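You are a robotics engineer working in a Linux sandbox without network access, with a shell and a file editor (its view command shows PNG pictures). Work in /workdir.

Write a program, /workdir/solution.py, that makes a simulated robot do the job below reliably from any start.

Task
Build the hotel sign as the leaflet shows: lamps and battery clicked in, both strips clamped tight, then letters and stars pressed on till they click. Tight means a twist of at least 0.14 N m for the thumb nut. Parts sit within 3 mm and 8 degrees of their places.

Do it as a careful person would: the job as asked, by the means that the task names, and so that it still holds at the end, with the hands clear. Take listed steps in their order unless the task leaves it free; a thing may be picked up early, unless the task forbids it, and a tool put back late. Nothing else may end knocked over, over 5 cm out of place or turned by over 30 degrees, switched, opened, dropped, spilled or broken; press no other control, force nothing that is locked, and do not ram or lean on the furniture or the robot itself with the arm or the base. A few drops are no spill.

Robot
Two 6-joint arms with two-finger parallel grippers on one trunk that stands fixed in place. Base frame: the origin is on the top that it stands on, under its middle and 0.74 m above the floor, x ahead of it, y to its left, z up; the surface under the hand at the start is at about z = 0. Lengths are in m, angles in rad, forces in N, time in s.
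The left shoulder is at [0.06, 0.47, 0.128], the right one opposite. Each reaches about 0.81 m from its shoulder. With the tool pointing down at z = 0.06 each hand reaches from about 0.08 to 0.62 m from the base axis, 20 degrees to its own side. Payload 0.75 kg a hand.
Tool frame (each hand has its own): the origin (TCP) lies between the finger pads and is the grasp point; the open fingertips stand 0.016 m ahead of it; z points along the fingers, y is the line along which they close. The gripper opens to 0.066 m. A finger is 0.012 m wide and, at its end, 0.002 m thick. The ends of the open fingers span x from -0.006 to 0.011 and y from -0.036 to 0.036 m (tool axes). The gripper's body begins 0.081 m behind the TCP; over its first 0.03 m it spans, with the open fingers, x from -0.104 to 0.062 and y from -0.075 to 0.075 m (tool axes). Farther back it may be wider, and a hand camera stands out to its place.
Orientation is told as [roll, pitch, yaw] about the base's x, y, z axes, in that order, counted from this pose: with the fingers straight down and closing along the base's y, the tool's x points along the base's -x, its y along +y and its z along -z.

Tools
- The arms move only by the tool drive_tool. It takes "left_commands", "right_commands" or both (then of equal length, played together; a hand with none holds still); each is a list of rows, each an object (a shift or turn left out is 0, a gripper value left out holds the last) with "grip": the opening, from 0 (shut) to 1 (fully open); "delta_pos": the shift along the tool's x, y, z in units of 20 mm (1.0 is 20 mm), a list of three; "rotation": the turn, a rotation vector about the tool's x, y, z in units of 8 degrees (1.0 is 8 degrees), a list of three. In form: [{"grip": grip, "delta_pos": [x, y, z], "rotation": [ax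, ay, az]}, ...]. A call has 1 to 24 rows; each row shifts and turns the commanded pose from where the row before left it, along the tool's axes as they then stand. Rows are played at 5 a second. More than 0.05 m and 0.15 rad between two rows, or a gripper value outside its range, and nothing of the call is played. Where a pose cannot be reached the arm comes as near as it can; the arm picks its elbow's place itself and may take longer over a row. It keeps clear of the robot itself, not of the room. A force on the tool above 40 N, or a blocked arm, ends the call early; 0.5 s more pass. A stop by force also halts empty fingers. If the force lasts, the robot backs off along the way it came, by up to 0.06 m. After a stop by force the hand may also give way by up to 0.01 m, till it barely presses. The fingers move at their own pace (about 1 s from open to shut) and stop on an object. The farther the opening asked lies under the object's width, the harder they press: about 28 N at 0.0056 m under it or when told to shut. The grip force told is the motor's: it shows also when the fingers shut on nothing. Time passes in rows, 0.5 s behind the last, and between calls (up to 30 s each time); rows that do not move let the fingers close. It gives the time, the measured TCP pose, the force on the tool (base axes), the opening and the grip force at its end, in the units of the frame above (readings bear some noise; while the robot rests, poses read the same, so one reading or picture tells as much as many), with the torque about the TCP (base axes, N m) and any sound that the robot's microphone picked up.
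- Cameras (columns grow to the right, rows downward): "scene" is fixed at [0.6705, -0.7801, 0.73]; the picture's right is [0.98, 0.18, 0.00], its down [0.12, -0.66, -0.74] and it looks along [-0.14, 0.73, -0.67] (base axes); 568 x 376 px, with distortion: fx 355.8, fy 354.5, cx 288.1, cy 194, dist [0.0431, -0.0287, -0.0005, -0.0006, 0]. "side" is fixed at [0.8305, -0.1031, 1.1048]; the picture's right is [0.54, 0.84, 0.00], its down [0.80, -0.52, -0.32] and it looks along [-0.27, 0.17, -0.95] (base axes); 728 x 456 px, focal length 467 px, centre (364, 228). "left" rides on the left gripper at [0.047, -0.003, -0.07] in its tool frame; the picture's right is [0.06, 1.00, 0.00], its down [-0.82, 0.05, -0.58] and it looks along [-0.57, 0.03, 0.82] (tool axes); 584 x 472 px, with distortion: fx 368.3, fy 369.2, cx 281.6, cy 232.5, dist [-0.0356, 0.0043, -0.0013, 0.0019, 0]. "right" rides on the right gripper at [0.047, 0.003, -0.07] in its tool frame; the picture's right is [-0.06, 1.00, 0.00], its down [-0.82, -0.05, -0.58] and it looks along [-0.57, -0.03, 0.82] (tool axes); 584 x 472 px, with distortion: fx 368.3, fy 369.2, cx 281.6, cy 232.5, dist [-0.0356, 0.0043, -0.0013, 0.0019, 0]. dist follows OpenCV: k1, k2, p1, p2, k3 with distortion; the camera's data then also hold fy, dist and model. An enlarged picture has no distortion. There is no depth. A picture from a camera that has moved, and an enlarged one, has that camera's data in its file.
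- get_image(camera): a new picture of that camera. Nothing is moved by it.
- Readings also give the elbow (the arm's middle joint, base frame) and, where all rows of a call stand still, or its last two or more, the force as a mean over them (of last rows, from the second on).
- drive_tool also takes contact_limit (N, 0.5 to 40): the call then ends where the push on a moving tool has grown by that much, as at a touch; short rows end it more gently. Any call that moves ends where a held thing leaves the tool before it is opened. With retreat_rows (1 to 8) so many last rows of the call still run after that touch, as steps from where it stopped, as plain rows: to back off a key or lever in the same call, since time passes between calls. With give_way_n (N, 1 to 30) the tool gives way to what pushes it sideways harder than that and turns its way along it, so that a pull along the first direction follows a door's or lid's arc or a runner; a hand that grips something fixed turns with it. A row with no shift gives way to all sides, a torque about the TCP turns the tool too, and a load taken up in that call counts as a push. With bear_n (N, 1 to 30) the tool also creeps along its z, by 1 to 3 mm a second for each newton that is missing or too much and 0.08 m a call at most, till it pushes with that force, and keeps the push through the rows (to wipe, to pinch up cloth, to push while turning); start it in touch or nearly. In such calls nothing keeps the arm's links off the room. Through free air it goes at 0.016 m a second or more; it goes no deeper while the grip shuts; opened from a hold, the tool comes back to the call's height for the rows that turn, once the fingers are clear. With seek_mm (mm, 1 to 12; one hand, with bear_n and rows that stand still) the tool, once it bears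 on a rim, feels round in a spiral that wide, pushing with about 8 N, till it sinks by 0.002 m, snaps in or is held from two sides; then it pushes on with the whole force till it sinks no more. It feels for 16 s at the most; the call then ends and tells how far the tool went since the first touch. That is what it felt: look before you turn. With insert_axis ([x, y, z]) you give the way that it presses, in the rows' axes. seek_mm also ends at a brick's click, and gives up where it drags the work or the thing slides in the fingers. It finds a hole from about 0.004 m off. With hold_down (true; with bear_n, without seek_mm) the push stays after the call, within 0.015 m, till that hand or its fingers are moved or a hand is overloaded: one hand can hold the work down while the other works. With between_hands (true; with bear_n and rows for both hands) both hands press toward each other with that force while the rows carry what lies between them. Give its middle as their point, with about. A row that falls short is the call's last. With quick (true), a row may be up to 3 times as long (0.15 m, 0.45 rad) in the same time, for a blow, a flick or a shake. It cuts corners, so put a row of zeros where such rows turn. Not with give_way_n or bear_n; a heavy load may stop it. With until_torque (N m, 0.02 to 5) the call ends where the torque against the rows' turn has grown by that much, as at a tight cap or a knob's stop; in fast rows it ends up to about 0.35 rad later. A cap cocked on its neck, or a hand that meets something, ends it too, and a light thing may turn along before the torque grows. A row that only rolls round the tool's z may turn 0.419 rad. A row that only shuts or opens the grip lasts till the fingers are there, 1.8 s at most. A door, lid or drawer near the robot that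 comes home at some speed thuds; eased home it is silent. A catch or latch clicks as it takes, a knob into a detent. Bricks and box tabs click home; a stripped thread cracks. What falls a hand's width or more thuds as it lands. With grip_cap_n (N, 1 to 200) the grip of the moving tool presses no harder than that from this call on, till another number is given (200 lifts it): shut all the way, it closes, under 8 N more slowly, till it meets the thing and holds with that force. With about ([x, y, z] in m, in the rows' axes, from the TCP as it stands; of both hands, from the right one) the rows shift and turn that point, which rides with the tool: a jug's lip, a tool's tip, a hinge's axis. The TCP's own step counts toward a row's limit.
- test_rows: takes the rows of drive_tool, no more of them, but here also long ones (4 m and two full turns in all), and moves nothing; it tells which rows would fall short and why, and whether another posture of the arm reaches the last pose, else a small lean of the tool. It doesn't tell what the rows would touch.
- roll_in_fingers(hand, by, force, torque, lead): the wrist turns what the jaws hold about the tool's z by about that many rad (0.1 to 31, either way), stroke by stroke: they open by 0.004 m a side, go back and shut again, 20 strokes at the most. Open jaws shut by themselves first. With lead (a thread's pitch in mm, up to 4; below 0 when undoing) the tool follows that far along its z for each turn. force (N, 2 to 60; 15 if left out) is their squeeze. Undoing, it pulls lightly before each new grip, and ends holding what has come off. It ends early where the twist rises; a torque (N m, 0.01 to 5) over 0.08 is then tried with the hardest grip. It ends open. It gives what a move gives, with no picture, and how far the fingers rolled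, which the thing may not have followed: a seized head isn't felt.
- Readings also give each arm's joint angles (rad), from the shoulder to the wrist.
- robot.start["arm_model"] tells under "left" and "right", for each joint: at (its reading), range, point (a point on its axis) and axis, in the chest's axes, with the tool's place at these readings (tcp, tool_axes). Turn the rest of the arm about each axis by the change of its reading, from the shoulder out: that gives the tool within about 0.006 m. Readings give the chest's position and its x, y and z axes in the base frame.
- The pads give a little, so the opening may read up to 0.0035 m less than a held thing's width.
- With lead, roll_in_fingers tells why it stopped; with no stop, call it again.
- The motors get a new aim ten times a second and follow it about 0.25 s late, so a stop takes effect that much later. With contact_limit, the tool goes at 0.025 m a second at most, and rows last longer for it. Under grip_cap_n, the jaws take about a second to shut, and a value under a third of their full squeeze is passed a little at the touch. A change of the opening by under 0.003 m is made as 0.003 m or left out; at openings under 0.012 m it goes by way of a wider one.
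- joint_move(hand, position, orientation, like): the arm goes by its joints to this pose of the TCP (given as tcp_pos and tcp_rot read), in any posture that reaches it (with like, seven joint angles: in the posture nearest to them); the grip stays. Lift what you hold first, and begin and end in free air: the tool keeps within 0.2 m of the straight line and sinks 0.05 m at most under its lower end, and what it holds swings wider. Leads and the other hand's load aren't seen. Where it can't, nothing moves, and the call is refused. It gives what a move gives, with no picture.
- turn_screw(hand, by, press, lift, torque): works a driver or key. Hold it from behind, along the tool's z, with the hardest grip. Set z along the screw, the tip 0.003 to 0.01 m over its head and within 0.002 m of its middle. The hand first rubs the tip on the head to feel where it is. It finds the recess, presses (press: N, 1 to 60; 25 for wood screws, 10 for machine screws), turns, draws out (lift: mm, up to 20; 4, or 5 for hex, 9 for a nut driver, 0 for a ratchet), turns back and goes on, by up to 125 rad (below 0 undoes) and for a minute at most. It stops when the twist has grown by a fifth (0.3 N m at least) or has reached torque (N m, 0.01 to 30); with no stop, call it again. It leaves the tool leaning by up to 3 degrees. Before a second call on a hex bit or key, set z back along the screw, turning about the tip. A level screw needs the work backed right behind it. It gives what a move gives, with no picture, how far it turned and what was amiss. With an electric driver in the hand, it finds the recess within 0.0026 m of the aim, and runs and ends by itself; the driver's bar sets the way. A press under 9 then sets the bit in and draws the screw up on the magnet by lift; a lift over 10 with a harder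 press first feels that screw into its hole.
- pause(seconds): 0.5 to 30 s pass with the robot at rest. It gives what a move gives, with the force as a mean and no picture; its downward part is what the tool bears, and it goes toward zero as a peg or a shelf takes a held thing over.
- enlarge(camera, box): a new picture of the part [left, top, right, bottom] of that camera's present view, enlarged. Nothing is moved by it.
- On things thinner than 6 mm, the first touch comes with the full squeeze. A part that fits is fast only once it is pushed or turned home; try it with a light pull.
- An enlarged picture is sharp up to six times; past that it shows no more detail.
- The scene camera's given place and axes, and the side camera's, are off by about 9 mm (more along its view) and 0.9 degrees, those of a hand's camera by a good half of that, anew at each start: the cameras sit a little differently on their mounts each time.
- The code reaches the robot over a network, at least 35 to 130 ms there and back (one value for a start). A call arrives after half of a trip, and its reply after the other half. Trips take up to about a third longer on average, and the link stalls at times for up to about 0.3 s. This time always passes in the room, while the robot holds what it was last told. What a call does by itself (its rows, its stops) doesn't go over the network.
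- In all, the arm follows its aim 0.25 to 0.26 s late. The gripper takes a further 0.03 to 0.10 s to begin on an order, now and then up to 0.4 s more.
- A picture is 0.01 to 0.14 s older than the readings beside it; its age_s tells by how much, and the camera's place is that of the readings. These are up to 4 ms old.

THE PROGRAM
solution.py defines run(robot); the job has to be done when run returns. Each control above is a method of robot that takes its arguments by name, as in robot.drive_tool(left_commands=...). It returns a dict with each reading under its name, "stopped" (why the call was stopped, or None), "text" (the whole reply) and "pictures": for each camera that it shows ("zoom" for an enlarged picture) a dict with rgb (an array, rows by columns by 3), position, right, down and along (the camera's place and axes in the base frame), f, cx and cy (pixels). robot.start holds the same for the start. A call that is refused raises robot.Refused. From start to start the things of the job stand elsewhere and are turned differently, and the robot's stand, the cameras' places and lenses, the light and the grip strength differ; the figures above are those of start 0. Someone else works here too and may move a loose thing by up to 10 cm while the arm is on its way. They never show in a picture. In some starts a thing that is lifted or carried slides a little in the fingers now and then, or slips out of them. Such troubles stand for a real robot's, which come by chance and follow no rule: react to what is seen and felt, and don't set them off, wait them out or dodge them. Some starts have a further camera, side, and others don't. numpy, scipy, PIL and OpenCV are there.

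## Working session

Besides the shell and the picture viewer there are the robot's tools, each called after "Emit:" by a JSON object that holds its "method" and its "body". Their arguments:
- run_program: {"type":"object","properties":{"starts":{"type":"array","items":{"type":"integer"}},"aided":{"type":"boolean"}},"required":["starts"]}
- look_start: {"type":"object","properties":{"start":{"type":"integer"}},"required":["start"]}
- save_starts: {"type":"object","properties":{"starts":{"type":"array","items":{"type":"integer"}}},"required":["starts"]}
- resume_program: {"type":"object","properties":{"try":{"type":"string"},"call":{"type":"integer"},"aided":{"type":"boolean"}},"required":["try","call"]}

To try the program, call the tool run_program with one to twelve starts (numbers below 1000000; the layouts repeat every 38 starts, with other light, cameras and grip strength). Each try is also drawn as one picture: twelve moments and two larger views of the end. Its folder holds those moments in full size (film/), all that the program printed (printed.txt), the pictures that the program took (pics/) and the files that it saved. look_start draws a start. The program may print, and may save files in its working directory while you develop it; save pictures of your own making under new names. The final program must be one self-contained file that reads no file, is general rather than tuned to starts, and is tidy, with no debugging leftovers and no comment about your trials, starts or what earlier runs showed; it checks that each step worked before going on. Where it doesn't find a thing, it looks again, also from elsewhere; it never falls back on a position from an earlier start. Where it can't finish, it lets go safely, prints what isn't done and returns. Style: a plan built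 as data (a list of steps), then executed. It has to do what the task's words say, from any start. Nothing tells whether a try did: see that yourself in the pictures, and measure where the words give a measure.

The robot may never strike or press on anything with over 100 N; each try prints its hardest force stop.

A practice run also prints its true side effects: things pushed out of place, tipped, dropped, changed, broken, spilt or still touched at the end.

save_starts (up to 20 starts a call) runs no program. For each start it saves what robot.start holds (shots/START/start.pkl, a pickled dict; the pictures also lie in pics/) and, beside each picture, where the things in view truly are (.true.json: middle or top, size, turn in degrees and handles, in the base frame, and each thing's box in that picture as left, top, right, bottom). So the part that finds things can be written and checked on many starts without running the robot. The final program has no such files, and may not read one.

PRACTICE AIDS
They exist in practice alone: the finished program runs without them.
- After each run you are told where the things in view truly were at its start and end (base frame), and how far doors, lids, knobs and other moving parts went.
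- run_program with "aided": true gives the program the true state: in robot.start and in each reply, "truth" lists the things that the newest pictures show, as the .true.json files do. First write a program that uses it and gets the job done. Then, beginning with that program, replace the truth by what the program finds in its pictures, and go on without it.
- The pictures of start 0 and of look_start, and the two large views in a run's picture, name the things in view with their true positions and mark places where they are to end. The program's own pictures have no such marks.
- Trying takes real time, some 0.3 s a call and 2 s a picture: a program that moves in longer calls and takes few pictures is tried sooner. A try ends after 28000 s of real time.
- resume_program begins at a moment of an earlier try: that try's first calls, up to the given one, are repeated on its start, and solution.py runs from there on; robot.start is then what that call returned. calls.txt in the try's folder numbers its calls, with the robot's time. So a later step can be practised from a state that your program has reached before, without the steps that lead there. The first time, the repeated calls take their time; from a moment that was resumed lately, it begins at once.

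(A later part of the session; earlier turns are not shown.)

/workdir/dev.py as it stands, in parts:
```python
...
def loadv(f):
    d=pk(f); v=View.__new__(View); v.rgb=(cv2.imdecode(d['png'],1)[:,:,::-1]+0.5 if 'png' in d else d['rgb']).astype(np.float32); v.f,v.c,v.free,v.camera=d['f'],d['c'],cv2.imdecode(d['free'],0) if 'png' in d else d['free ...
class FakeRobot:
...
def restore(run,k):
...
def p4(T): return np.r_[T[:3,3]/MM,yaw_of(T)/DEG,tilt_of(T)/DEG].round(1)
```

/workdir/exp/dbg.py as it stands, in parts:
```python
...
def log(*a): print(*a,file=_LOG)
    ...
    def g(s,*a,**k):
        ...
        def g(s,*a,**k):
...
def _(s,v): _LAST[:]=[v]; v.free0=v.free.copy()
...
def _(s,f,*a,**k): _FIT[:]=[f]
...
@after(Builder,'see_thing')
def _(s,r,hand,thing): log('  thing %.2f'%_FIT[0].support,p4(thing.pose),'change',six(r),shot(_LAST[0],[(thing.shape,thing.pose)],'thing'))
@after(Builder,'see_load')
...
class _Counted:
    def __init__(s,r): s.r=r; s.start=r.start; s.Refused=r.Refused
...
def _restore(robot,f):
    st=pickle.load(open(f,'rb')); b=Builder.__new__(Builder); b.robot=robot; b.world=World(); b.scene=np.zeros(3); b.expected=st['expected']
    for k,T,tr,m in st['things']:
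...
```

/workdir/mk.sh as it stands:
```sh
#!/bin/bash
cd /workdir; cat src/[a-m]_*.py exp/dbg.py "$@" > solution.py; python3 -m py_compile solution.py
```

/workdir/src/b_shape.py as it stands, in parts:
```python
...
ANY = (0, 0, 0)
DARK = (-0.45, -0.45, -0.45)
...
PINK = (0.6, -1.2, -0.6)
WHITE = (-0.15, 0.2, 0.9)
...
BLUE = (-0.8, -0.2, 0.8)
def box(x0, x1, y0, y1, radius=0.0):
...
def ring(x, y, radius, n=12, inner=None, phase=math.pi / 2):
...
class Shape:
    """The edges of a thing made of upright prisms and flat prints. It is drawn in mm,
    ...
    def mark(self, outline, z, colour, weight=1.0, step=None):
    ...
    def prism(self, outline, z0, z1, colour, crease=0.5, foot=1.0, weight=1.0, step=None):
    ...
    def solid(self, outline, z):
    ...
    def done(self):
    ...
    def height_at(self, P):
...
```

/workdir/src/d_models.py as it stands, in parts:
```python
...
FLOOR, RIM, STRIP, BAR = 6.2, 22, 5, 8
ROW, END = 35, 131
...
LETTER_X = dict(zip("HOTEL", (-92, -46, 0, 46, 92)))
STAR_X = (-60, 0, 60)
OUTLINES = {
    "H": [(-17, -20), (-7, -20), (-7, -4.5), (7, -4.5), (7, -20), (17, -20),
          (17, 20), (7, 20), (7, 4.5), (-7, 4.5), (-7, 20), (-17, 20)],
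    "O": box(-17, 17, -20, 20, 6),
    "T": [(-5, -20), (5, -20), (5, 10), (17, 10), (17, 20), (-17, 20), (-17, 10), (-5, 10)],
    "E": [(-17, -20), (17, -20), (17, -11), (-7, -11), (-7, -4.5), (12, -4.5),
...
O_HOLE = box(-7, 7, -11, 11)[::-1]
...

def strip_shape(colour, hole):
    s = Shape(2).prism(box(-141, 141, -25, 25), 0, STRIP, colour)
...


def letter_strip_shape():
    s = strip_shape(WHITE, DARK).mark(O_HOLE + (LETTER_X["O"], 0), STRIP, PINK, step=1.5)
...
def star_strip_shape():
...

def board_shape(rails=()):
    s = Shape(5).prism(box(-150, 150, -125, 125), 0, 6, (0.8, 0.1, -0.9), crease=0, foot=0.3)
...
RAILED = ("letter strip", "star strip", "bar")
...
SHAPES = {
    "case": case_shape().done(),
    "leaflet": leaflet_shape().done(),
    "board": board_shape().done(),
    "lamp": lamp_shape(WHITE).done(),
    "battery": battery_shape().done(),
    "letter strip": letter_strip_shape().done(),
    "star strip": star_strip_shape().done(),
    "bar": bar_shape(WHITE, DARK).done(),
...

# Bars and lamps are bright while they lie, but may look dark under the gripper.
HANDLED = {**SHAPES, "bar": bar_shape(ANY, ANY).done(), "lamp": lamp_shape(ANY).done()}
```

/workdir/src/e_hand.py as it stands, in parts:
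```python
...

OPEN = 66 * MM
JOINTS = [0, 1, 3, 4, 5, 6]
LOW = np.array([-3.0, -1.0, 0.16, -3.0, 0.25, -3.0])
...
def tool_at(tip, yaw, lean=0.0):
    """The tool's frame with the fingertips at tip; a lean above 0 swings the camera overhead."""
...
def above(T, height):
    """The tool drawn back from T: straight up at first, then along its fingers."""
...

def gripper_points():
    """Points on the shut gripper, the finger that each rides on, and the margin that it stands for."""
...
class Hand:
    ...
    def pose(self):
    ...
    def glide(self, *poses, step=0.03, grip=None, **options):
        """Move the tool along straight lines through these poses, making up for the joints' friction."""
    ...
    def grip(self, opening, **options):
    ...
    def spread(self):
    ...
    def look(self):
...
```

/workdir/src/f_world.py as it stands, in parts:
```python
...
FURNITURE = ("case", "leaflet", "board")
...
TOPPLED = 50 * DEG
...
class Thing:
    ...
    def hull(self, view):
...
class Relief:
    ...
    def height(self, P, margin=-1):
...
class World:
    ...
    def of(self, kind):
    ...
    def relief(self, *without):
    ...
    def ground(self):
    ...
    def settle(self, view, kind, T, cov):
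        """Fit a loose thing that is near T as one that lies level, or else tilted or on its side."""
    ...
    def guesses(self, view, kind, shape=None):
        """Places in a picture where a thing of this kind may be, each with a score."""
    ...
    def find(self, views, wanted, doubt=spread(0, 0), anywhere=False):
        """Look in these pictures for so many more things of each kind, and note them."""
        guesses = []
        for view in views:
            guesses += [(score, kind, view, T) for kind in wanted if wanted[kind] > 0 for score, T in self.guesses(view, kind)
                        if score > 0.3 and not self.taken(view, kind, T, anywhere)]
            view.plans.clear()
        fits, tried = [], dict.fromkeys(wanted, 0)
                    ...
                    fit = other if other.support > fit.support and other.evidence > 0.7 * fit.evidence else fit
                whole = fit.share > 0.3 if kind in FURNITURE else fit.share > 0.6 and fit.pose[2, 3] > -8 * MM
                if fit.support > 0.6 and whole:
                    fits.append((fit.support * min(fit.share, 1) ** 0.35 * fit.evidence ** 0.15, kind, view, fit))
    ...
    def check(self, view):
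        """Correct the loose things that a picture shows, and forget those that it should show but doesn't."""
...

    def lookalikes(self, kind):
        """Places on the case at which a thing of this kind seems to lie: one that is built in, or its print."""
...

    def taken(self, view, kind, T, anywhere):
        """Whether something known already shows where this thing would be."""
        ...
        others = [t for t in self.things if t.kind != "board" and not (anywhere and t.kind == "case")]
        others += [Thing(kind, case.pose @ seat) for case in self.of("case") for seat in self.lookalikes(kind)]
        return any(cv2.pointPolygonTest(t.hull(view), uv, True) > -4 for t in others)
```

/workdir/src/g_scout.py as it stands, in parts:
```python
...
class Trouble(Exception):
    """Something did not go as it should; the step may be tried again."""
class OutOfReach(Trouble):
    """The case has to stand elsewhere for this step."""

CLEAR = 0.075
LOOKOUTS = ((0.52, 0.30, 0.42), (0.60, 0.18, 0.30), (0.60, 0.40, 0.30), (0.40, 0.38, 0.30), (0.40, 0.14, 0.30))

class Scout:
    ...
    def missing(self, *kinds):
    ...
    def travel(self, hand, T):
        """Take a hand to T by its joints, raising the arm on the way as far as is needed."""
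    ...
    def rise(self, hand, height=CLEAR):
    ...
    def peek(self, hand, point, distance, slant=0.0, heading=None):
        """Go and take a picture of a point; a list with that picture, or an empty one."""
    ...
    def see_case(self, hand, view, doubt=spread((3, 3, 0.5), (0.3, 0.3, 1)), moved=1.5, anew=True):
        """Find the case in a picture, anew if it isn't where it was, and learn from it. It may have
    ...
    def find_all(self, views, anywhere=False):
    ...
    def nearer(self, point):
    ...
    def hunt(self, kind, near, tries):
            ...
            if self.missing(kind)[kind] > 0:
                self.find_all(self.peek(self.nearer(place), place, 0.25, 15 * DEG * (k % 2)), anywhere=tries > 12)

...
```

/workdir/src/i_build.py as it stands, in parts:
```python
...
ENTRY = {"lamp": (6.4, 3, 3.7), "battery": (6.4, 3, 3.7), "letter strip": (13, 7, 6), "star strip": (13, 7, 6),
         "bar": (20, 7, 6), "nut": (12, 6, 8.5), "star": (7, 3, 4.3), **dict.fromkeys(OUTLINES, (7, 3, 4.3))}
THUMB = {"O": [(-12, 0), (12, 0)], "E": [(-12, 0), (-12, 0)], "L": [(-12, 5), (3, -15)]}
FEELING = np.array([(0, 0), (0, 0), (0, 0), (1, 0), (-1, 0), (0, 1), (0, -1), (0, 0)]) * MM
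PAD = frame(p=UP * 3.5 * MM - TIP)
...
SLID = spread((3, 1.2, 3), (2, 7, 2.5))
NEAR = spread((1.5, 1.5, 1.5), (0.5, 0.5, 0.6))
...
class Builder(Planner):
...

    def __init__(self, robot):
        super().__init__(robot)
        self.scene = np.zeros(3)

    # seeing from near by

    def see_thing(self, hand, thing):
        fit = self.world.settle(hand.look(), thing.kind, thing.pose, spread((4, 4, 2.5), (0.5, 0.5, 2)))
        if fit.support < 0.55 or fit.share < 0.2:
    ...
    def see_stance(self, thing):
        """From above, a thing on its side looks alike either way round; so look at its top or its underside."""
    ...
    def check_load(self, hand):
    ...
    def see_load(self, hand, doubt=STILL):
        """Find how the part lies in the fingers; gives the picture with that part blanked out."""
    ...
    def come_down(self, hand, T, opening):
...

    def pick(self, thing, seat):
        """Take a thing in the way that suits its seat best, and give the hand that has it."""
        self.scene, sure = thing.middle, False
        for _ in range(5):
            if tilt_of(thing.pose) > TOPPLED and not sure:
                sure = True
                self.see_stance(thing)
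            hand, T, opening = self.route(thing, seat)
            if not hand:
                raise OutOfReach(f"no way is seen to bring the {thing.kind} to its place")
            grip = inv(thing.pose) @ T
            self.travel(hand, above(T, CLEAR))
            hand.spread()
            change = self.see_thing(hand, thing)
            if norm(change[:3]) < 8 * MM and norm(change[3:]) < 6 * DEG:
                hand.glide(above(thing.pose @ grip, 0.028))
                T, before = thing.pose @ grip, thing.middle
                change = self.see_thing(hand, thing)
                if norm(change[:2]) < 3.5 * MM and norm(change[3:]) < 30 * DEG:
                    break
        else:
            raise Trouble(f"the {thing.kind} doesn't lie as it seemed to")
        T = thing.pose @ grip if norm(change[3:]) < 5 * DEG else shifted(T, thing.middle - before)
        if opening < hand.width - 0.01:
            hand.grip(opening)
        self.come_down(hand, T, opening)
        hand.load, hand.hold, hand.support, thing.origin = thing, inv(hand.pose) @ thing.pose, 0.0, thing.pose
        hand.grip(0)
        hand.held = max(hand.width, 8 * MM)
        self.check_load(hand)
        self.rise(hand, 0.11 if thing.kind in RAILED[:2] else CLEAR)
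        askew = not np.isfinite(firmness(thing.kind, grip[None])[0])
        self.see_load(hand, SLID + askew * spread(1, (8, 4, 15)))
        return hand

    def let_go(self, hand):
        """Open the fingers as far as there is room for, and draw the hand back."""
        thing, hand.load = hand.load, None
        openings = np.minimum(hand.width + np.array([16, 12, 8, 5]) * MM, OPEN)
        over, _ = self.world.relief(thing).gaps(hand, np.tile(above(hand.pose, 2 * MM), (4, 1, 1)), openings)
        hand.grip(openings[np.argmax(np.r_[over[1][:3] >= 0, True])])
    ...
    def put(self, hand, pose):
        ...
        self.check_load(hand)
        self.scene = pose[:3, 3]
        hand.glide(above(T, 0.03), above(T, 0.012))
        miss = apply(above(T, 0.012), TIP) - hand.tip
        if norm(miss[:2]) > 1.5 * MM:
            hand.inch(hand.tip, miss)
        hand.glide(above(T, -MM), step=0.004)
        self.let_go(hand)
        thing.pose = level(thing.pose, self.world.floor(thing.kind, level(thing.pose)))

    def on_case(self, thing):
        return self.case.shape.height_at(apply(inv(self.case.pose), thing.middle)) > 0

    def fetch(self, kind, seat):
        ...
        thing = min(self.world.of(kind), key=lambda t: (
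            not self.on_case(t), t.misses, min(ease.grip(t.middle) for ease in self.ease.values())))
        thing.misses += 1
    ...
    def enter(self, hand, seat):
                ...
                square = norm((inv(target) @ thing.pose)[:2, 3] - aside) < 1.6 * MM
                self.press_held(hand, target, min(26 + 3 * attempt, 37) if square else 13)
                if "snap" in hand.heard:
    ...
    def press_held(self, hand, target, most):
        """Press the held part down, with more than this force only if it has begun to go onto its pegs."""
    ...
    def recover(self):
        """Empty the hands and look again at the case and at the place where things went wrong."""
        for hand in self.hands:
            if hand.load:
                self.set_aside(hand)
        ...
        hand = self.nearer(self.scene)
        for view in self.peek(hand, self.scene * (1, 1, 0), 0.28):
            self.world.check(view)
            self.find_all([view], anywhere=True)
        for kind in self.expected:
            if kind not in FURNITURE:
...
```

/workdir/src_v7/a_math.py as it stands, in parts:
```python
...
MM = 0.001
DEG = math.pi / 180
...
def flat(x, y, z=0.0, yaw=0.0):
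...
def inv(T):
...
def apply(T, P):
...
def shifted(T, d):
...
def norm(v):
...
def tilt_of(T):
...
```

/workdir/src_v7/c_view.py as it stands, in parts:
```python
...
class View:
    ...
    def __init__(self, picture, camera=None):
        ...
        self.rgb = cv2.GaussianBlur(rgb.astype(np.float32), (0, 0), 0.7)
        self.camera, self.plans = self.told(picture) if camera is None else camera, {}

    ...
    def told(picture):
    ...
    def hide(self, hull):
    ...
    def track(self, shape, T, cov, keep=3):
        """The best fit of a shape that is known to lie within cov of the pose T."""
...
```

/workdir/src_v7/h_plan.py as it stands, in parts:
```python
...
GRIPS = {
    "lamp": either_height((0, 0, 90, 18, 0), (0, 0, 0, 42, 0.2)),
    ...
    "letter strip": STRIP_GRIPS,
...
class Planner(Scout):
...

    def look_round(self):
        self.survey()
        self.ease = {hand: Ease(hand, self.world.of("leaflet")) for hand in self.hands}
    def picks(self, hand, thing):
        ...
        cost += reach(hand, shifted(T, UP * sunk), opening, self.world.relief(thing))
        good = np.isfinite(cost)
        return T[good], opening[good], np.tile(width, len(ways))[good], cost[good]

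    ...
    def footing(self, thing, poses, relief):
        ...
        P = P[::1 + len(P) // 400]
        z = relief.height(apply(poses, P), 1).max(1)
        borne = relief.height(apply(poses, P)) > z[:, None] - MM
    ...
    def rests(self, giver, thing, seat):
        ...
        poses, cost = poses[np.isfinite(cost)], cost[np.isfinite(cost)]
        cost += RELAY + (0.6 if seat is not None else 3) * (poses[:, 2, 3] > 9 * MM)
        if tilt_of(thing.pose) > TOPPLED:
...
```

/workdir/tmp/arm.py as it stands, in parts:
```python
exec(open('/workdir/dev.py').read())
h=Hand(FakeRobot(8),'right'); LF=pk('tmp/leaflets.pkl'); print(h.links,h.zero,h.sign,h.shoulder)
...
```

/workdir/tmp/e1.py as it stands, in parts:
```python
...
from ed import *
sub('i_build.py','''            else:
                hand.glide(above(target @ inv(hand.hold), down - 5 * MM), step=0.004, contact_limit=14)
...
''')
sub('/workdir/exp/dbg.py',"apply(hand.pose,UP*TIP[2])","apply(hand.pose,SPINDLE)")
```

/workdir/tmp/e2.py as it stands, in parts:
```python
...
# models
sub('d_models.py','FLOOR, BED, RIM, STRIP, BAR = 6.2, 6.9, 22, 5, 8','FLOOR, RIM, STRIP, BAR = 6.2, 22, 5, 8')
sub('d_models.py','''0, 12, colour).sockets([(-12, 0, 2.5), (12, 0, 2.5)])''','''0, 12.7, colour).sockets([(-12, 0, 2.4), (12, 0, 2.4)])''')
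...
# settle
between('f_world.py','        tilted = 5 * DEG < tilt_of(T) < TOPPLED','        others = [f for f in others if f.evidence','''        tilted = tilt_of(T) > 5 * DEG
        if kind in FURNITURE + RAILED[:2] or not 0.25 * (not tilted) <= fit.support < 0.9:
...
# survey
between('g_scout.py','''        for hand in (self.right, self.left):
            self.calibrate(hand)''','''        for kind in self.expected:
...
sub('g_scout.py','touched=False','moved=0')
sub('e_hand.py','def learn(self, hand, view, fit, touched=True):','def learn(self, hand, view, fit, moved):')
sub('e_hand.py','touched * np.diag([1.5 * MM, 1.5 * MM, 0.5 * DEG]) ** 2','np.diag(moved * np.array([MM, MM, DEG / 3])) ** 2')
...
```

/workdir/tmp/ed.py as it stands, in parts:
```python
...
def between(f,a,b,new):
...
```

```bash
cd /workdir && export PYTHONPATH=$PYTHONPATH:. && cp -r src src_v8 && cat > tmp/e27.py <<'EOF'
from tmp.ed import *
I='i_build.py'
sub(I,'"star": (7, 3, 4.3)','"star": (6.7, 3, 4.3)')
sub(I,'FEELING = np.array([(0, 0), (0, 0), (0, 0), (1, 0), (-1, 0), (0, 1), (0, -1), (0, 0)]) * MM',
      'FEELING = np.vstack([np.zeros((3, 2)), ring(0, 0, 1.2, 6)[[0, 3, 1, 4, 2, 5]], np.zeros(2)]) * MM')
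sub(I,'''        self.scene = np.zeros(3)

''','''        self.scene, self.trying = np.zeros(3), []

''')
sub(I,'''    def see_thing(self, hand, thing):
        fit = self.world.settle(hand.look(), thing.kind''','''    def see_thing(self, view, thing):
        fit = self.world.settle(view, thing.kind''')
between(I,'    def pick(self, thing, seat):','    def let_go(','''    def pick(self, thing, seat):
        """Take a thing in the way that suits its seat best, and give the hand that has it."""
        self.scene, sure = thing.middle, False
        for k in range(6):
            if tilt_of(thing.pose) > TOPPLED and not sure:
                sure = True
                self.see_stance(thing)
            hand, T, opening = self.route(thing, seat)
            if not hand:
                if k:
                    raise OutOfReach(f"no way is seen to bring the {thing.kind} to its place")
                for view in self.peek(self.nearer(thing.middle), thing.middle, 0.17, 20 * DEG):
                    self.see_thing(view, thing)
                continue
            grip, self.trying = inv(thing.pose) @ T, [T]
            self.travel(hand, hovering(T, thing.middle))
            hand.spread()
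            change = self.see_thing(hand.look(), thing)
            if norm(change[:3]) < 8 * MM and norm(change[3:]) < 6 * DEG:
                hand.glide(above(thing.pose @ grip, 0.028))
                T, before = thing.pose @ grip, thing.middle
                change = self.see_thing(hand.look(), thing)
                if norm(change[:2]) < 3.5 * MM and norm(change[3:]) < 30 * DEG:
                    break
        else:
            raise Trouble(f"the {thing.kind} doesn't lie as it seemed to")
        T = thing.pose @ grip if norm(change[3:]) < 5 * DEG else shifted(T, thing.middle - before)
        if opening < hand.width - 0.01:
            hand.grip(opening)
        self.come_down(hand, T, opening)
        hand.load, hand.hold, hand.support, thing.origin = thing, inv(hand.pose) @ thing.pose, 0.0, thing.pose
        hand.grip(0)
        hand.held = max(hand.width, 8 * MM, min(g[4] for g in GRIPS[thing.kind]) * MM / 2)
        self.check_load(hand)
        self.rise(hand, 0.11 if thing.kind in RAILED[:2] else CLEAR)
        askew = not np.isfinite(firmness(thing.kind, grip[None])[0])
        self.see_load(hand, SLID + askew * spread(1, (8, 4, 15)))
        self.trying = []
        return hand

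''')
sub(I,'''        self.scene = pose[:3, 3]
        hand.glide(above(T, 0.03), above(T, 0.012))
''','''        self.scene = pose[:3, 3]
        if self.on_case(pose[:3, 3]):
            view, place = hand.look(), inv(self.case.pose) @ T
            view.hide(Thing(thing.kind, hand.pose @ hand.hold).hull(view))
            case = self.see_case(hand, view, NEAR * 4)
            T = T if case is None else case @ place
        hand.glide(above(T, 0.03), above(T, 0.012))
''')
sub(I,'''    def on_case(self, thing):
        return self.case.shape.height_at(apply(inv(self.case.pose), thing.middle)) > 0''','''    def on_case(self, point):
        return self.case.shape.height_at(apply(inv(self.case.pose), point)) > 0''')
sub(I,'not self.on_case(t), t.misses','not self.on_case(t.middle), t.misses')
sub(I,'''                self.press_held(hand, target, min(26 + 3 * attempt, 37) if square else 13)''',
'''                most = min(26 + 3 * attempt, 37) if thing.kind in ("lamp", "battery") else 26
                self.press_held(hand, target, most if square else 13)''')
sub(I,'''        """Empty the hands and look again at the case and at the place where things went wrong."""
''','''        """Empty the hands and look again at the case and at the place where things went wrong."""
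        self.failed, self.trying = self.failed + self.trying, []
''')
sub(I,'''        for view in self.peek(hand, self.scene * (1, 1, 0), 0.28):
            self.world.check(view)
            self.find_all([view], anywhere=True)
''','''        for distance, slant in ((0.27, 27), (0.22, 5), (0.22, 40)):
            for view in self.peek(hand, self.scene * (1, 1, 0), distance, slant * DEG):
                self.world.check(view)
                self.find_all([view], anywhere=True)
            if not any(n > 0 for kind, n in self.missing().items() if kind not in FURNITURE):
                return
''')
E='e_hand.py'
sub(E,'''def gripper_points():''','''def hovering(T, point):
    """The tool drawn back from T to the height for travelling, with this point still in its camera's view."""
    T = above(T, CLEAR)
    ahead, way = max(apply(inv(T), point)[0] - 0.01, 0), T[:3, 0] * (1, 1, 0)
    return shifted(T, ahead * way / (way @ way))


def gripper_points():''')
sub(E,'OPEN = 66 * MM\n','OPEN, CLEAR = 66 * MM, 0.075\n')
sub('g_scout.py','CLEAR = 0.075\n','')
sub('g_scout.py','0.25, 15 * DEG * (k % 2))','0.25, 27 * DEG * (k % 2))')
H='h_plan.py'
sub(H,'''    def look_round(self):
''','''    def __init__(self, robot):
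        super().__init__(robot)
        self.ease, self.failed = {}, []

    def look_round(self):
''')
sub(H,'''        good = np.isfinite(cost)
        return T[good], opening''','''        for failed in self.failed:
            near = np.linalg.norm(T[:, :3, 3] - failed[:3, 3], axis=1) < 0.03
            cost += 0.7 * near * (np.einsum("nij,ij", T[:, :3, :3], failed[:3, :3]) > 1 + 2 * math.cos(18 * DEG))
        good = np.isfinite(cost)
        return T[good], opening''')
sub(H,'z = relief.height(apply(poses, P), 1).max(1)','z = relief.height(apply(poses, P), 2).max(1)')
sub(H,'(0.6 if seat is not None else 3)','(1 if seat is not None else 3)')
D='d_models.py'
between(D,'def letter_strip_shape():','def board_shape(','''def printed(s, kind, x, z):
    """Add to a shape the print that shows where a letter or a star goes."""
    if kind == "star":
        return s.mark(ring(x, 0, 19.8, 10, 9.8), z, (0.8, 0.5, -0.3), step=1.2)
    for outline in (O_HOLE, box(-17, 17, -20, 20)) if kind == "O" else (OUTLINES[kind],):
        s.mark(np.array(outline) + (x, 0), z, PINK, step=1.5)
    return s


def strip_shape(kind, colour, hole):
    s = Shape(2).prism(box(-141, 141, -25, 25), 0, STRIP, colour)
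    for x in (-END, END):
        s.mark(ring(x, 0, 3.4, 16), STRIP, hole)
    for part, x in BORNE[kind]:
        printed(s, part, x, STRIP)
    return s


''')
between(D,'def strip_shape(colour, hole):','def printed(','')
sub(D,'"letter strip": letter_strip_shape().done(),','"letter strip": strip_shape("letter strip", WHITE, DARK).done(),')
sub(D,'"star strip": star_strip_shape().done(),','"star strip": strip_shape("star strip", BLUE, ANY).done(),')
sub(D,'STAR_X = (-60, 0, 60)\n','STAR_X = (-60, 0, 60)\nBORNE = {"letter strip": list(LETTER_X.items()), "star strip": [("star", x) for x in STAR_X]}\n')
sub(D,'\n# Bars and lamps are bright','''PRINTS = {kind: printed(Shape(1).solid(box(0, 1, 0, 1), 0), kind, 0, 0).done() for kind in (*OUTLINES, "star")}

# Bars and lamps are bright''')
F='f_world.py'
sub(F,'''        guesses = []
        for view in views:
            guesses += [(score, kind, view, T) for kind in wanted if wanted[kind] > 0 for score, T in self.guesses(view, kind)
                        if score > 0.3 and not self.taken(view, kind, T, anywhere)]
''','''        guesses, kinds = [], [kind for kind in wanted if wanted[kind] > 0]
        for view in views:
            view.seeming = self.lookalikes(view, kinds) if anywhere else []
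            guesses += [(score, kind, view, T) for kind in kinds for score, T in self.guesses(view, kind)
                        if score > 0.3 and not self.taken(view, kind, T, anywhere)]
''')
sub(F,'''                whole = fit.share > 0.3 if kind in FURNITURE else fit.share > 0.6 and fit.pose[2, 3] > -8 * MM
''','''                whole = fit.share > 0.3 if kind in FURNITURE else fit.share > 0.6 and not self.sunk(kind, fit.pose)
''')
between(F,'    def lookalikes(self, kind):','    def taken(','''    def sunk(self, kind, T):
        """Whether a thing at T would be inside the table or the case."""
        P = apply(T, SHAPES[kind].point)
        return T[2, 3] < -8 * MM or np.median(self.ground().height(P) - P[:, 2]) > 4 * MM

    def lookalikes(self, view, kinds):
        """What seem to be loose things of these kinds on the case: those that are built in, and bare prints."""
        case = self.of("case")[0]
        things = [Thing(kind, case.pose @ seat) for kind, seat in self.built if kind in kinds]
        prints = [(kind, seat @ flat(x * MM, 0, STRIP * MM)) for base, seat in self.built
                  for kind, x in BORNE.get(base, ()) if kind in kinds]
        seen = prints and view.track(case.shape, case.pose, spread((3, 3, 1), (0.5, 0.5, 1)))
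        for kind, place in prints:
            fit = view.fit(PRINTS[kind], seen.pose @ place, spread((0.8, 0.8, 0.3), (0.2, 0.2, 0.5)), (3, 2))
            if seen.support < 0.5 or fit.share < 0.7 or fit.support > 0.72:
                things.append(Thing(kind, case.pose @ above(place, -SHAPES[kind].top)))
        return things

''')
sub(F,'''        others += [Thing(kind, case.pose @ seat) for case in self.of("case") for seat in self.lookalikes(kind)]
''','''        others += [t for t in view.seeming if t.kind == kind]
''')
sub('c_view.py','self.camera, self.plans = self.told(picture) if camera is None else camera, {}','self.camera, self.plans, self.seeming = self.told(picture) if camera is None else camera, {}, []')
X='/workdir/exp/dbg.py'
sub(X,"def _(s,r,hand,thing): log('  thing","def _(s,r,view,thing): log('  thing")
sub(X,"b.scene=np.zeros(3); b.expected","b.scene=np.zeros(3); b.failed=[]; b.trying=[]; b.expected")
sub('/workdir/dev.py',"b.scene=np.zeros(3); b.expected","b.scene=np.zeros(3); b.failed=[]; b.trying=[]; b.expected")
sub('/workdir/dev.py',"v.plans={}; return","v.plans={}; v.seeming=[]; return")
EOF
python3 tmp/e27.py && grep -n "def ring" -A8 src/*.py && python3 -c "
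from dev import *
print(FEELING/MM); print({k:(len(s.point),s.top) for k,s in PRINTS.items()}); print(len(SHAPES['letter strip'].point),len(SHAPES['star strip'].point))
T=tool_at((0.69,0.07,0.01),0,-46*DEG)
for l in (-46,-20,0,30):
    T=tool_at((0.69,0.07,0.01),0,l*DEG); print(l,apply(inv(hovering(T,np.array([0.69,0.07,0.013]))),np.array([0.69,0.07,0.013]))*1000, apply(inv(above(T,CLEAR)),np.array([0.69,0.07,0.013]))*1000)
"; ls runs/026_start8/step*; grep -n "STEP\|TROUBLE" runs/026_start8/log.txt | tail -20 | cut -c1-160
```

```text
src/b_shape.py:26:def ring(x, y, radius, n=12, inner=None, phase=math.pi / 2):
src/b_shape.py-27-    a = phase + np.arange(n) * 2 * math.pi / n
src/b_shape.py-28-    r = np.where(np.arange(n) % 2, inner or radius, radius)
src/b_shape.py-29-    return np.c_[x + r * np.cos(a), y + r * np.sin(a)]
src/b_shape.py-30-
src/b_shape.py-31-
src/b_shape.py-32-def disc(radius):
src/b_shape.py-33-    return cv2.getStructuringElement(cv2.MORPH_ELLIPSE, (2 * radius + 1,) * 2)
src/b_shape.py-34-
[[ 0.    0.  ]
 [ 0.    0.  ]
 [ 0.    0.  ]
 [ 0.    1.2 ]
 [-0.   -1.2 ]
 [-1.04  0.6 ]
 [ 1.04 -0.6 ]
 [-1.04 -0.6 ]
 [ 1.04  0.6 ]
 [ 0.    0.  ]]
{'H': (140, 0.0), 'O': (148, 0.0), 'T': (100, 0.0), 'E': (157, 0.0), 'L': (100, 0.0), 'star': (110, 0.0)}
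1349 1034
-46 [ 10.     0.   112.93] [33.31  0.   88.8 ]
-20 [10.    0.   89.94] [14.16  0.   88.42]
0 [ 4.   0.  87.5] [ 4.   0.  87.5]
30 [-12.51   0.    89.1 ] [-12.51   0.    89.1 ]
runs/026_start8/step01.pkl
runs/026_start8/step02.pkl
runs/026_start8/step03.pkl
runs/026_start8/step04.pkl
runs/026_start8/step05.pkl
runs/026_start8/step06.pkl
runs/026_start8/step07.pkl
runs/026_start8/step08.pkl
runs/026_start8/step09.pkl
runs/026_start8/step10.pkl
runs/026_start8/step11.pkl
runs/026_start8/step12.pkl
runs/026_start8/step13.pkl
runs/026_start8/step14.pkl
runs/026_start8/step15.pkl
runs/026_start8/step16.pkl
runs/026_start8/step17.pkl
runs/026_start8/step18.pkl
runs/026_start8/step19.pkl
runs/026_start8/step20.pkl
runs/026_start8/step21.pkl
runs/026_start8/step22.pkl
runs/026_start8/step23.pkl
runs/026_start8/step24.pkl
554:STEP 13 tighten that nut call 510 t 587.7 cpu 86 MB 249
611:STEP 14 put on a thumb nut call 579 t 769.6 cpu 97 MB 249
649:STEP 15 tighten that nut call 613 t 803.2 cpu 101 MB 249
704:STEP 16 set the case within reach call 680 t 984.7 cpu 109 MB 249
721:STEP 17 press on the H call 697 t 1002.9 cpu 113 MB 268
766:STEP 18 press on the O call 736 t 1048.4 cpu 118 MB 268
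819:STEP 19 press on the T call 783 t 1100.5 cpu 124 MB 268
868:STEP 20 press on the E call 827 t 1145.1 cpu 131 MB 268
904:STEP 21 press on the L call 859 t 1181.2 cpu 135 MB 268
934:STEP 22 press on the star call 885 t 1219.2 cpu 139 MB 268
966:STEP 23 press on the star call 912 t 1251.5 cpu 143 MB 268
1002:STEP 24 press on the star call 943 t 1286.9 cpu 147 MB 268
1098:!!! TROUBLE in see_load the star has slipped out of the fingers v333
1251:!!! TROUBLE in see_thing the star isn't where it was v381
1285:!!! TROUBLE in pick no way is seen to bring the star to its place v392
1447:!!! TROUBLE in fetch no star is to be found v443
1597:!!! TROUBLE in fetch no star is to be found v492
1730:!!! TROUBLE in pick no way is seen to bring the star to its place v535
1905:!!! TROUBLE in fetch no star is to be found v588
2053:!!! TROUBLE in fetch no star is to be found v637
```

```bash
cd /workdir && export PYTHONPATH=$PYTHONPATH:. && cat > tmp/t27.py <<'EOF'
from dev import *
b=restore('026_start8',24); w=b.world
base=[t for t in w.things if t.kind!='star']
fs=[f for f in sorted(glob.glob('runs/026_start8/v*_survey.pkl')) if 333<int(f.split('/v')[1][:3])<345 or int(f.split('/v')[1][:3]) in (478,494,496,497,499,512,523,524,525)]
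for f in fs:
    v,poses=loadv(f); w.things=list(base); b.case.pose=poses[0] if abs(poses[0][2,3])<1e-9 else b.case.pose
    cs=[p for p in poses if abs(p[2,3])<1e-9 and abs(tilt_of(p))<1e-6]
    t=time.time(); out=w.find([v],{'star':1},anywhere=True)
    print(f[-15:],len(v.seeming),[(p4(inv(b.case.pose)@o.pose),round(o.fit.support,2)) for o in out],'%.1fs'%(time.time()-t))
EOF
python3 tmp/t27.py
```

```text
v335_survey.pkl 3 [(array([ 59.5,  32.9,  33.8, 134.8,   0.1]), np.float64(0.79))] 0.8s
v336_survey.pkl 3 [(array([ 59.2,  32.2,  33.8, 134.9,   0.2]), np.float64(0.8))] 0.7s
v337_survey.pkl 2 [(array([ 60.1,  32.2,  34. , 135. ,   0. ]), np.float64(0.8))] 0.7s
v338_survey.pkl 4 [(array([ 56.9,  30.9,  30.2, 134.4,  11.9]), np.float64(0.9))] 0.8s
v339_survey.pkl 4 [] 0.6s
v340_survey.pkl 5 [] 0.6s
v341_survey.pkl 4 [] 0.8s
v342_survey.pkl 5 [] 0.8s
v343_survey.pkl 5 [] 0.9s
v344_survey.pkl 5 [] 0.7s
v478_survey.pkl 4 [(array([ 60.3,  34.2,  33.5, 136.4,   0.4]), np.float64(0.78))] 0.6s
v494_survey.pkl 3 [(array([ 60.6,  35.2,  34.4, 136.8,   0.7]), np.float64(0.78))] 0.8s
v496_survey.pkl 2 [(array([ 60. ,  36.1,  34.2, 136.7,   1. ]), np.float64(0.72))] 0.8s
v497_survey.pkl 3 [(array([ 60. ,  34.2,  27.7, 136.5,   7.9]), np.float64(0.93))] 0.8s
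v499_survey.pkl 3 [(array([ 56.9,  31.7,  29.6, 135.7,  12.7]), np.float64(0.85))] 0.9s
v512_survey.pkl 3 [(array([ 56.1,  35.6,  34.8, 136.6,   0.6]), np.float64(0.71))] 0.8s
v523_survey.pkl 3 [(array([ 59.8,  35.6,  29.1, 135.4,   6.7]), np.float64(0.88))] 0.8s
v524_survey.pkl 2 [(array([ 61.3,  34.2,  34.4, 136. ,   0.6]), np.float64(0.78))] 0.8s
v525_survey.pkl 3 [(array([ 59. ,  32.6,  32. , 136.8,   0.1]), np.float64(0.86))] 0.6s
```

```bash
cd /workdir && ./mk.sh exp/none.py && python3 -c "import solution" && rm -f log.txt; df -h /workdir | tail -1; du -sh runs
```

```text
/dev/vda        252G  7.7G   74G  10% /
6.0G	runs
```

Emit:
{"method": "run_program", "body": {"starts": [0,8,7,16,15,19]}}

```text
start 0: the program ran to its end; ended at 1606 s after 1295 calls; force stops 2, the hardest at 46 N; side effects: none; picture: runs/027_start0/film.png
truly, at the start (base frame, m): light box case middle [0.547, 0.026, 0.024], turned 162.0 degrees; letter strip middle [0.53, -0.343, 0.022], turned 180.0 degrees; star strip middle [0.53, -0.425, 0.022], turned 180.0 degrees; clamp bar middle [0.46, -0.279, 0.02], turned 90.0 degrees; clamp bar middle [0.46, -0.227, 0.02], turned 90.0 degrees; lamp module middle [0.469, 0.162, 0.01], turned -167.0 degrees; lamp module middle [0.35, 0.291, 0.007], turned -51.0 degrees; lamp module middle [0.504, 0.389, 0.013], turned -68.0 degrees; lamp module middle [0.343, 0.384, 0.007], turned 113.0 degrees; battery pack middle [0.585, -0.255, 0.014], turned 90.0 degrees; thumb nut middle [0.65, -0.28, 0.013], turned 90.0 degrees; thumb nut middle [0.65, -0.228, 0.013], turned 90.0 degrees; h-shaped letter middle [0.628, 0.43, 0.011], turned -15.0 degrees; o-shaped letter middle [0.683, 0.166, 0.011], turned 69.0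 degrees; t-shaped letter middle [0.588, 0.37, 0.013], turned 90.0 degrees; e-shaped letter middle [0.57, 0.177, 0.013], turned -61.0 degrees
truly, at the end (base frame, m): light box case middle [0.445, 0.005, 0.024], turned -98.0 degrees; letter strip middle [0.41, 0.011, 0.028], turned -98.0 degrees; star strip middle [0.48, 0.0, 0.028], turned -98.0 degrees; clamp bar middle [0.464, 0.135, 0.031], turned 82.0 degrees; clamp bar middle [0.426, -0.124, 0.031], turned -98.0 degrees; lamp module middle [0.484, 0.03, 0.013], turned -98.0 degrees; lamp module middle [0.41, 0.01, 0.013], turned -98.0 degrees; lamp module middle [0.421, 0.085, 0.013], turned -98.0 degrees; lamp module middle [0.399, -0.065, 0.013], turned 81.0 degrees; battery pack middle [0.47, -0.061, 0.014], turned 82.0 degrees; thumb nut middle [0.464, 0.135, 0.042], turned 79.0 degrees; thumb nut middle [0.426, -0.125, 0.042], turned 110.0 degrees; h-shaped letter middle [0.423, 0.102, 0.034], turned -99.0 degrees; o-shaped letter middle [0.417, 0.056, 0.034], turned -98.0 degrees; t-shaped letter middle [0.41, 0.011, 0.034], turned -98.0 degrees; e-shaped letter middle [0.403, -0.035, 0.034], turned -98.0 degrees
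DONE

start 8: the program ran to its end; ended at 1225 s after 1045 calls; force stops 0; side effects: none; picture: runs/027_start8/film.png
truly, at the start (base frame, m): light box case middle [0.533, -0.023, 0.024], turned -106.0 degrees; letter strip middle [0.53, -0.343, 0.022], turned 180.0 degrees; star strip middle [0.53, -0.425, 0.022], turned 180.0 degrees; clamp bar middle [0.46, -0.279, 0.02], turned 90.0 degrees; clamp bar middle [0.46, -0.227, 0.02], turned 90.0 degrees; lamp module middle [0.489, 0.155, 0.009], turned 0.0 degrees; lamp module middle [0.365, 0.42, 0.01], turned -148.0 degrees; lamp module middle [0.451, 0.381, 0.013], turned 119.0 degrees; lamp module middle [0.389, 0.364, 0.013], turned 132.0 degrees; battery pack middle [0.562, -0.252, 0.014], turned 120.0 degrees; thumb nut middle [0.65, -0.28, 0.013], turned 90.0 degrees; thumb nut middle [0.613, -0.29, 0.013], turned 11.0 degrees; h-shaped letter middle [0.63, 0.293, 0.013], turned -35.0 degrees; o-shaped letter middle [0.598, 0.167, 0.013], turned -173.0 degrees; t-shaped letter middle [0.624, 0.354, 0.013], turned -76.0 degrees; e-shaped letter middle [0.52, 0.248, 0.013], turned -171.0 degrees
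truly, at the end (base frame, m): light box case middle [0.438, -0.057, 0.024], turned -88.0 degrees; letter strip middle [0.403, -0.059, 0.028], turned -88.0 degrees; star strip middle [0.481, -0.078, 0.039], turned -88.0 degrees; clamp bar middle [0.46, -0.279, 0.02], turned 90.0 degrees; clamp bar middle [0.46, -0.227, 0.02], turned 90.0 degrees; lamp module middle [0.472, -0.026, 0.013], turned -88.0 degrees; lamp module middle [0.406, -0.134, 0.013], turned -88.0 degrees; lamp module middle [0.403, -0.058, 0.013], turned 92.0 degrees; lamp module middle [0.4, 0.018, 0.013], turned -88.0 degrees; battery pack middle [0.475, -0.118, 0.014], turned 92.0 degrees; thumb nut middle [0.65, -0.28, 0.013], turned 90.0 degrees; thumb nut middle [0.613, -0.29, 0.013], turned 11.0 degrees; h-shaped letter middle [0.63, 0.293, 0.013], turned -35.0 degrees; o-shaped letter middle [0.598, 0.167, 0.013], turned -173.0 degrees; t-shaped letter middle [0.624, 0.354, 0.013], turned -76.0 degrees; e-shaped letter middle [0.52, 0.248, 0.013], turned -171.0 degrees
lay on the star strip: the star strip has slipped out of the fingers
lay on the star strip: no star strip is to be found
lay on the star strip: no star strip is to be found
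lay on the star strip: no star strip is to be found
lay on the star strip: no star strip is to be found
lay on the star strip: no star strip is to be found
lay on the star strip: no star strip is to be found
lay on the star strip: no star strip is to be found
FAILED at 9 lay on the star strip

start 7: the program ran to its end; ended at 1308 s after 991 calls; force stops 0; side effects: none; picture: runs/027_start7/film.png
truly, at the start (base frame, m): light box case middle [0.555, -0.074, 0.024], turned -177.0 degrees; letter strip middle [0.53, -0.343, 0.022], turned 180.0 degrees; star strip middle [0.53, -0.425, 0.022], turned 180.0 degrees; clamp bar middle [0.429, -0.287, 0.019], turned -88.0 degrees; clamp bar middle [0.46, -0.227, 0.02], turned 90.0 degrees; lamp module middle [0.422, 0.251, 0.013], turned 0.0 degrees; lamp module middle [0.371, 0.337, 0.01], turned -69.0 degrees; lamp module middle [0.488, 0.346, 0.013], turned -170.0 degrees; lamp module middle [0.425, 0.311, 0.013], turned 124.0 degrees; battery pack middle [0.561, -0.238, 0.014], turned 176.0 degrees; thumb nut middle [0.62, -0.27, 0.013], turned 84.0 degrees; thumb nut middle [0.666, -0.288, 0.013], turned -105.0 degrees; h-shaped letter middle [0.574, 0.308, 0.013], turned 110.0 degrees; o-shaped letter middle [0.665, 0.204, 0.013], turned 50.0 degrees; t-shaped letter middle [0.618, 0.367, 0.013], turned 178.0 degrees; e-shaped letter middle [0.677, 0.401, 0.013], turned 154.0 degrees
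truly, at the end (base frame, m): light box case middle [0.414, -0.007, 0.024], turned 97.0 degrees; letter strip middle [0.448, -0.003, 0.028], turned 97.0 degrees; star strip middle [0.38, -0.012, 0.028], turned 97.0 degrees; clamp bar middle [0.431, -0.138, 0.031], turned 97.0 degrees; clamp bar middle [0.398, 0.122, 0.031], turned 97.0 degrees; lamp module middle [0.448, -0.003, 0.013], turned 97.0 degrees; lamp module middle [0.458, -0.079, 0.013], turned 97.0 degrees; lamp module middle [0.44, 0.072, 0.013], turned -83.0 degrees; lamp module middle [0.383, -0.042, 0.013], turned 98.0 degrees; battery pack middle [0.371, 0.05, 0.014], turned 97.0 degrees; thumb nut middle [0.43, -0.137, 0.042], turned 158.0 degrees; thumb nut middle [0.398, 0.123, 0.042], turned -63.0 degrees; h-shaped letter middle [0.459, -0.094, 0.034], turned -83.0 degrees; o-shaped letter middle [0.454, -0.048, 0.034], turned -83.0 degrees; t-shaped letter middle [0.448, -0.003, 0.034], turned 97.0 degrees; e-shaped letter middle [0.442, 0.043, 0.034], turned 97.0 degrees
lay on a clamp bar: the bar lies badly in the fingers
DONE

start 16: the program ran to its end; ended at 889 s after 744 calls; force stops 0; side effects: none; picture: runs/027_start16/film.png
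truly, at the start (base frame, m): light box case middle [0.516, -0.071, 0.024], turned 146.0 degrees; letter strip middle [0.53, -0.393, 0.022], turned 180.0 degrees; star strip middle [0.53, -0.475, 0.022], turned 180.0 degrees; clamp bar middle [0.394, -0.328, 0.016], turned -81.0 degrees; clamp bar middle [0.46, -0.277, 0.02], turned 90.0 degrees; lamp module middle [0.42, 0.14, 0.013], turned -125.0 degrees; lamp module middle [0.419, 0.276, 0.013], turned 90.0 degrees; lamp module middle [0.354, 0.249, 0.007], turned 23.0 degrees; lamp module middle [0.369, 0.361, 0.01], turned -67.0 degrees; battery pack middle [0.585, -0.305, 0.014], turned 90.0 degrees; thumb nut middle [0.631, -0.331, 0.013], turned 137.0 degrees; thumb nut middle [0.65, -0.278, 0.013], turned 90.0 degrees; h-shaped letter middle [0.583, 0.301, 0.013], turned -88.0 degrees; o-shaped letter middle [0.656, 0.185, 0.013], turned -6.0 degrees; t-shaped letter middle [0.617, 0.375, 0.012], turned 100.0 degrees; e-shaped letter middle [0.572, 0.127, 0.013], turned -111.0 degrees
truly, at the end (base frame, m): light box case middle [0.439, -0.038, 0.024], turned 87.0 degrees; letter strip middle [0.474, -0.039, 0.028], turned 87.0 degrees; star strip middle [0.403, -0.036, 0.028], turned 87.0 degrees; clamp bar middle [0.445, 0.093, 0.031], turned -92.0 degrees; clamp bar middle [0.433, -0.169, 0.031], turned 87.0 degrees; lamp module middle [0.474, -0.039, 0.013], turned -93.0 degrees; lamp module middle [0.477, 0.037, 0.013], turned -93.0 degrees; lamp module middle [0.402, -0.066, 0.013], turned 87.0 degrees; lamp module middle [0.47, -0.115, 0.013], turned 87.0 degrees; battery pack middle [0.407, 0.026, 0.014], turned -93.0 degrees; thumb nut middle [0.433, -0.169, 0.042], turned -168.0 degrees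; thumb nut middle [0.403, 0.117, 0.013], turned -92.0 degrees; h-shaped letter middle [0.585, 0.303, 0.013], turned -89.0 degrees; o-shaped letter middle [0.656, 0.186, 0.013], turned -6.0 degrees; t-shaped letter middle [0.619, 0.377, 0.012], turned 101.0 degrees; e-shaped letter middle [0.572, 0.129, 0.013], turned -112.0 degrees
put on a thumb nut: the nut hasn't come down on its seat
put on a thumb nut: the nut isn't where it was
put on a thumb nut: the nut isn't where it was
put on a thumb nut: the nut isn't where it was
put on a thumb nut: the nut isn't where it was
put on a thumb nut: the nut isn't where it was
put on a thumb nut: no way is seen to bring the nut to its place
put on a thumb nut: the nut isn't where it was
FAILED at 14 put on a thumb nut

start 15: the program ran to its end; ended at 2041 s after 1777 calls; force stops 0; side effects: none; picture: runs/027_start15/film.png
truly, at the start (base frame, m): light box case middle [0.544, -0.182, 0.024], turned 8.0 degrees; letter strip middle [0.53, -0.443, 0.022], turned 180.0 degrees; star strip middle [0.53, -0.525, 0.022], turned 180.0 degrees; clamp bar middle [0.46, -0.379, 0.02], turned 90.0 degrees; clamp bar middle [0.46, -0.327, 0.02], turned 90.0 degrees; lamp module middle [0.554, 0.134, 0.013], turned 83.0 degrees; lamp module middle [0.346, 0.209, 0.007], turned -60.0 degrees; lamp module middle [0.418, 0.254, 0.013], turned 1.0 degrees; lamp module middle [0.478, 0.272, 0.013], turned 119.0 degrees; battery pack middle [0.565, -0.328, 0.014], turned 75.0 degrees; thumb nut middle [0.65, -0.38, 0.013], turned 90.0 degrees; thumb nut middle [0.65, -0.328, 0.013], turned 90.0 degrees; h-shaped letter middle [0.551, 0.21, 0.013], turned 173.0 degrees; o-shaped letter middle [0.61,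 0.06, 0.011], turned -146.0 degrees; t-shaped letter middle [0.666, 0.31, 0.013], turned 105.0 degrees; e-shaped letter middle [0.437, 0.189, 0.013], turned 11.0 degrees
truly, at the end (base frame, m): light box case middle [0.516, -0.129, 0.024], turned -124.0 degrees; letter strip middle [0.487, -0.109, 0.028], turned -124.0 degrees; star strip middle [0.546, -0.149, 0.028], turned -124.0 degrees; clamp bar middle [0.444, -0.238, 0.031], turned 56.0 degrees; clamp bar middle [0.589, -0.02, 0.031], turned 56.0 degrees; lamp module middle [0.562, -0.124, 0.013], turned 56.0 degrees; lamp module middle [0.444, -0.173, 0.013], turned 56.0 degrees; lamp module middle [0.529, -0.047, 0.013], turned -124.0 degrees; lamp module middle [0.487, -0.11, 0.013], turned -123.0 degrees; battery pack middle [0.511, -0.2, 0.014], turned 56.0 degrees; thumb nut middle [0.589, -0.02, 0.042], turned 149.0 degrees; thumb nut middle [0.443, -0.238, 0.042], turned 27.0 degrees; h-shaped letter middle [0.538, -0.033, 0.034], turned -124.0 degrees; o-shaped letter middle [0.512, -0.071, 0.034], turned -124.0 degrees; t-shaped letter middle [0.487, -0.109, 0.034], turned -124.0 degrees; e-shaped letter middle [0.461, -0.148, 0.034], turned -123.0 degrees
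put on a thumb nut: the nut doesn't go on
put on a thumb nut: the nut doesn't go on
put on a thumb nut: the nut doesn't go on
press on the O: the arm was stopped on its way
press on the star: the star isn't where it was
press on the star: no way is seen to bring the star to its place
press on the star: no way is seen to bring the star to its place
press on the star: no way is seen to bring the star to its place
press on the star: no way is seen to bring the star to its place
press on the star: no way is seen to bring the star to its place
press on the star: no way is seen to bring the star to its place
press on the star: no way is seen to bring the star to its place
press on the star: no way is seen to bring the star to its place
FAILED at 24 press on the star

start 19: the program ran to its end; ended at 1475 s after 1285 calls; force stops 2, the hardest at 42 N; side effects: none; picture: runs/027_start19/film.png
truly, at the start (base frame, m): light box case middle [0.551, -0.044, 0.024], turned 97.0 degrees; letter strip middle [0.53, -0.343, 0.022], turned 180.0 degrees; star strip middle [0.53, -0.425, 0.022], turned 180.0 degrees; clamp bar middle [0.46, -0.279, 0.02], turned 90.0 degrees; clamp bar middle [0.46, -0.227, 0.02], turned 90.0 degrees; lamp module middle [0.382, 0.19, 0.013], turned 48.0 degrees; lamp module middle [0.403, 0.365, 0.013], turned 35.0 degrees; lamp module middle [0.381, 0.412, 0.013], turned 11.0 degrees; lamp module middle [0.354, 0.294, 0.007], turned -132.0 degrees; battery pack middle [0.566, -0.28, 0.014], turned 157.0 degrees; thumb nut middle [0.675, -0.287, 0.013], turned -153.0 degrees; thumb nut middle [0.666, -0.235, 0.013], turned -20.0 degrees; h-shaped letter middle [0.567, 0.295, 0.013], turned 90.0 degrees; o-shaped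 letter middle [0.681, 0.169, 0.012], turned 63.0 degrees; t-shaped letter middle [0.604, 0.385, 0.013], turned -173.0 degrees; e-shaped letter middle [0.687, 0.286, 0.012], turned 161.0 degrees
truly, at the end (base frame, m): light box case middle [0.372, -0.004, 0.024], turned 97.0 degrees; letter strip middle [0.407, 0.0, 0.028], turned 97.0 degrees; star strip middle [0.337, -0.008, 0.028], turned 97.0 degrees; clamp bar middle [0.388, -0.134, 0.031], turned 96.0 degrees; clamp bar middle [0.357, 0.126, 0.031], turned -83.0 degrees; lamp module middle [0.406, 0.0, 0.013], turned 97.0 degrees; lamp module middle [0.416, -0.075, 0.013], turned 97.0 degrees; lamp module middle [0.341, -0.038, 0.013], turned 97.0 degrees; lamp module middle [0.397, 0.076, 0.013], turned -83.0 degrees; battery pack middle [0.329, 0.053, 0.014], turned 97.0 degrees; thumb nut middle [0.388, -0.134, 0.042], turned -80.0 degrees; thumb nut middle [0.356, 0.126, 0.042], turned 28.0 degrees; h-shaped letter middle [0.419, -0.091, 0.034], turned 97.0 degrees; o-shaped letter middle [0.413, -0.046, 0.034], turned 97.0 degrees; t-shaped letter middle [0.407, 0.0, 0.034], turned 97.0 degrees; e-shaped letter middle [0.402, 0.046, 0.034], turned 97.0 degrees
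lay on a clamp bar: the bar has slipped out of the fingers
lay on a clamp bar: the bar doesn't go on
press on the star: the star can't be made out in the fingers
DONE
```

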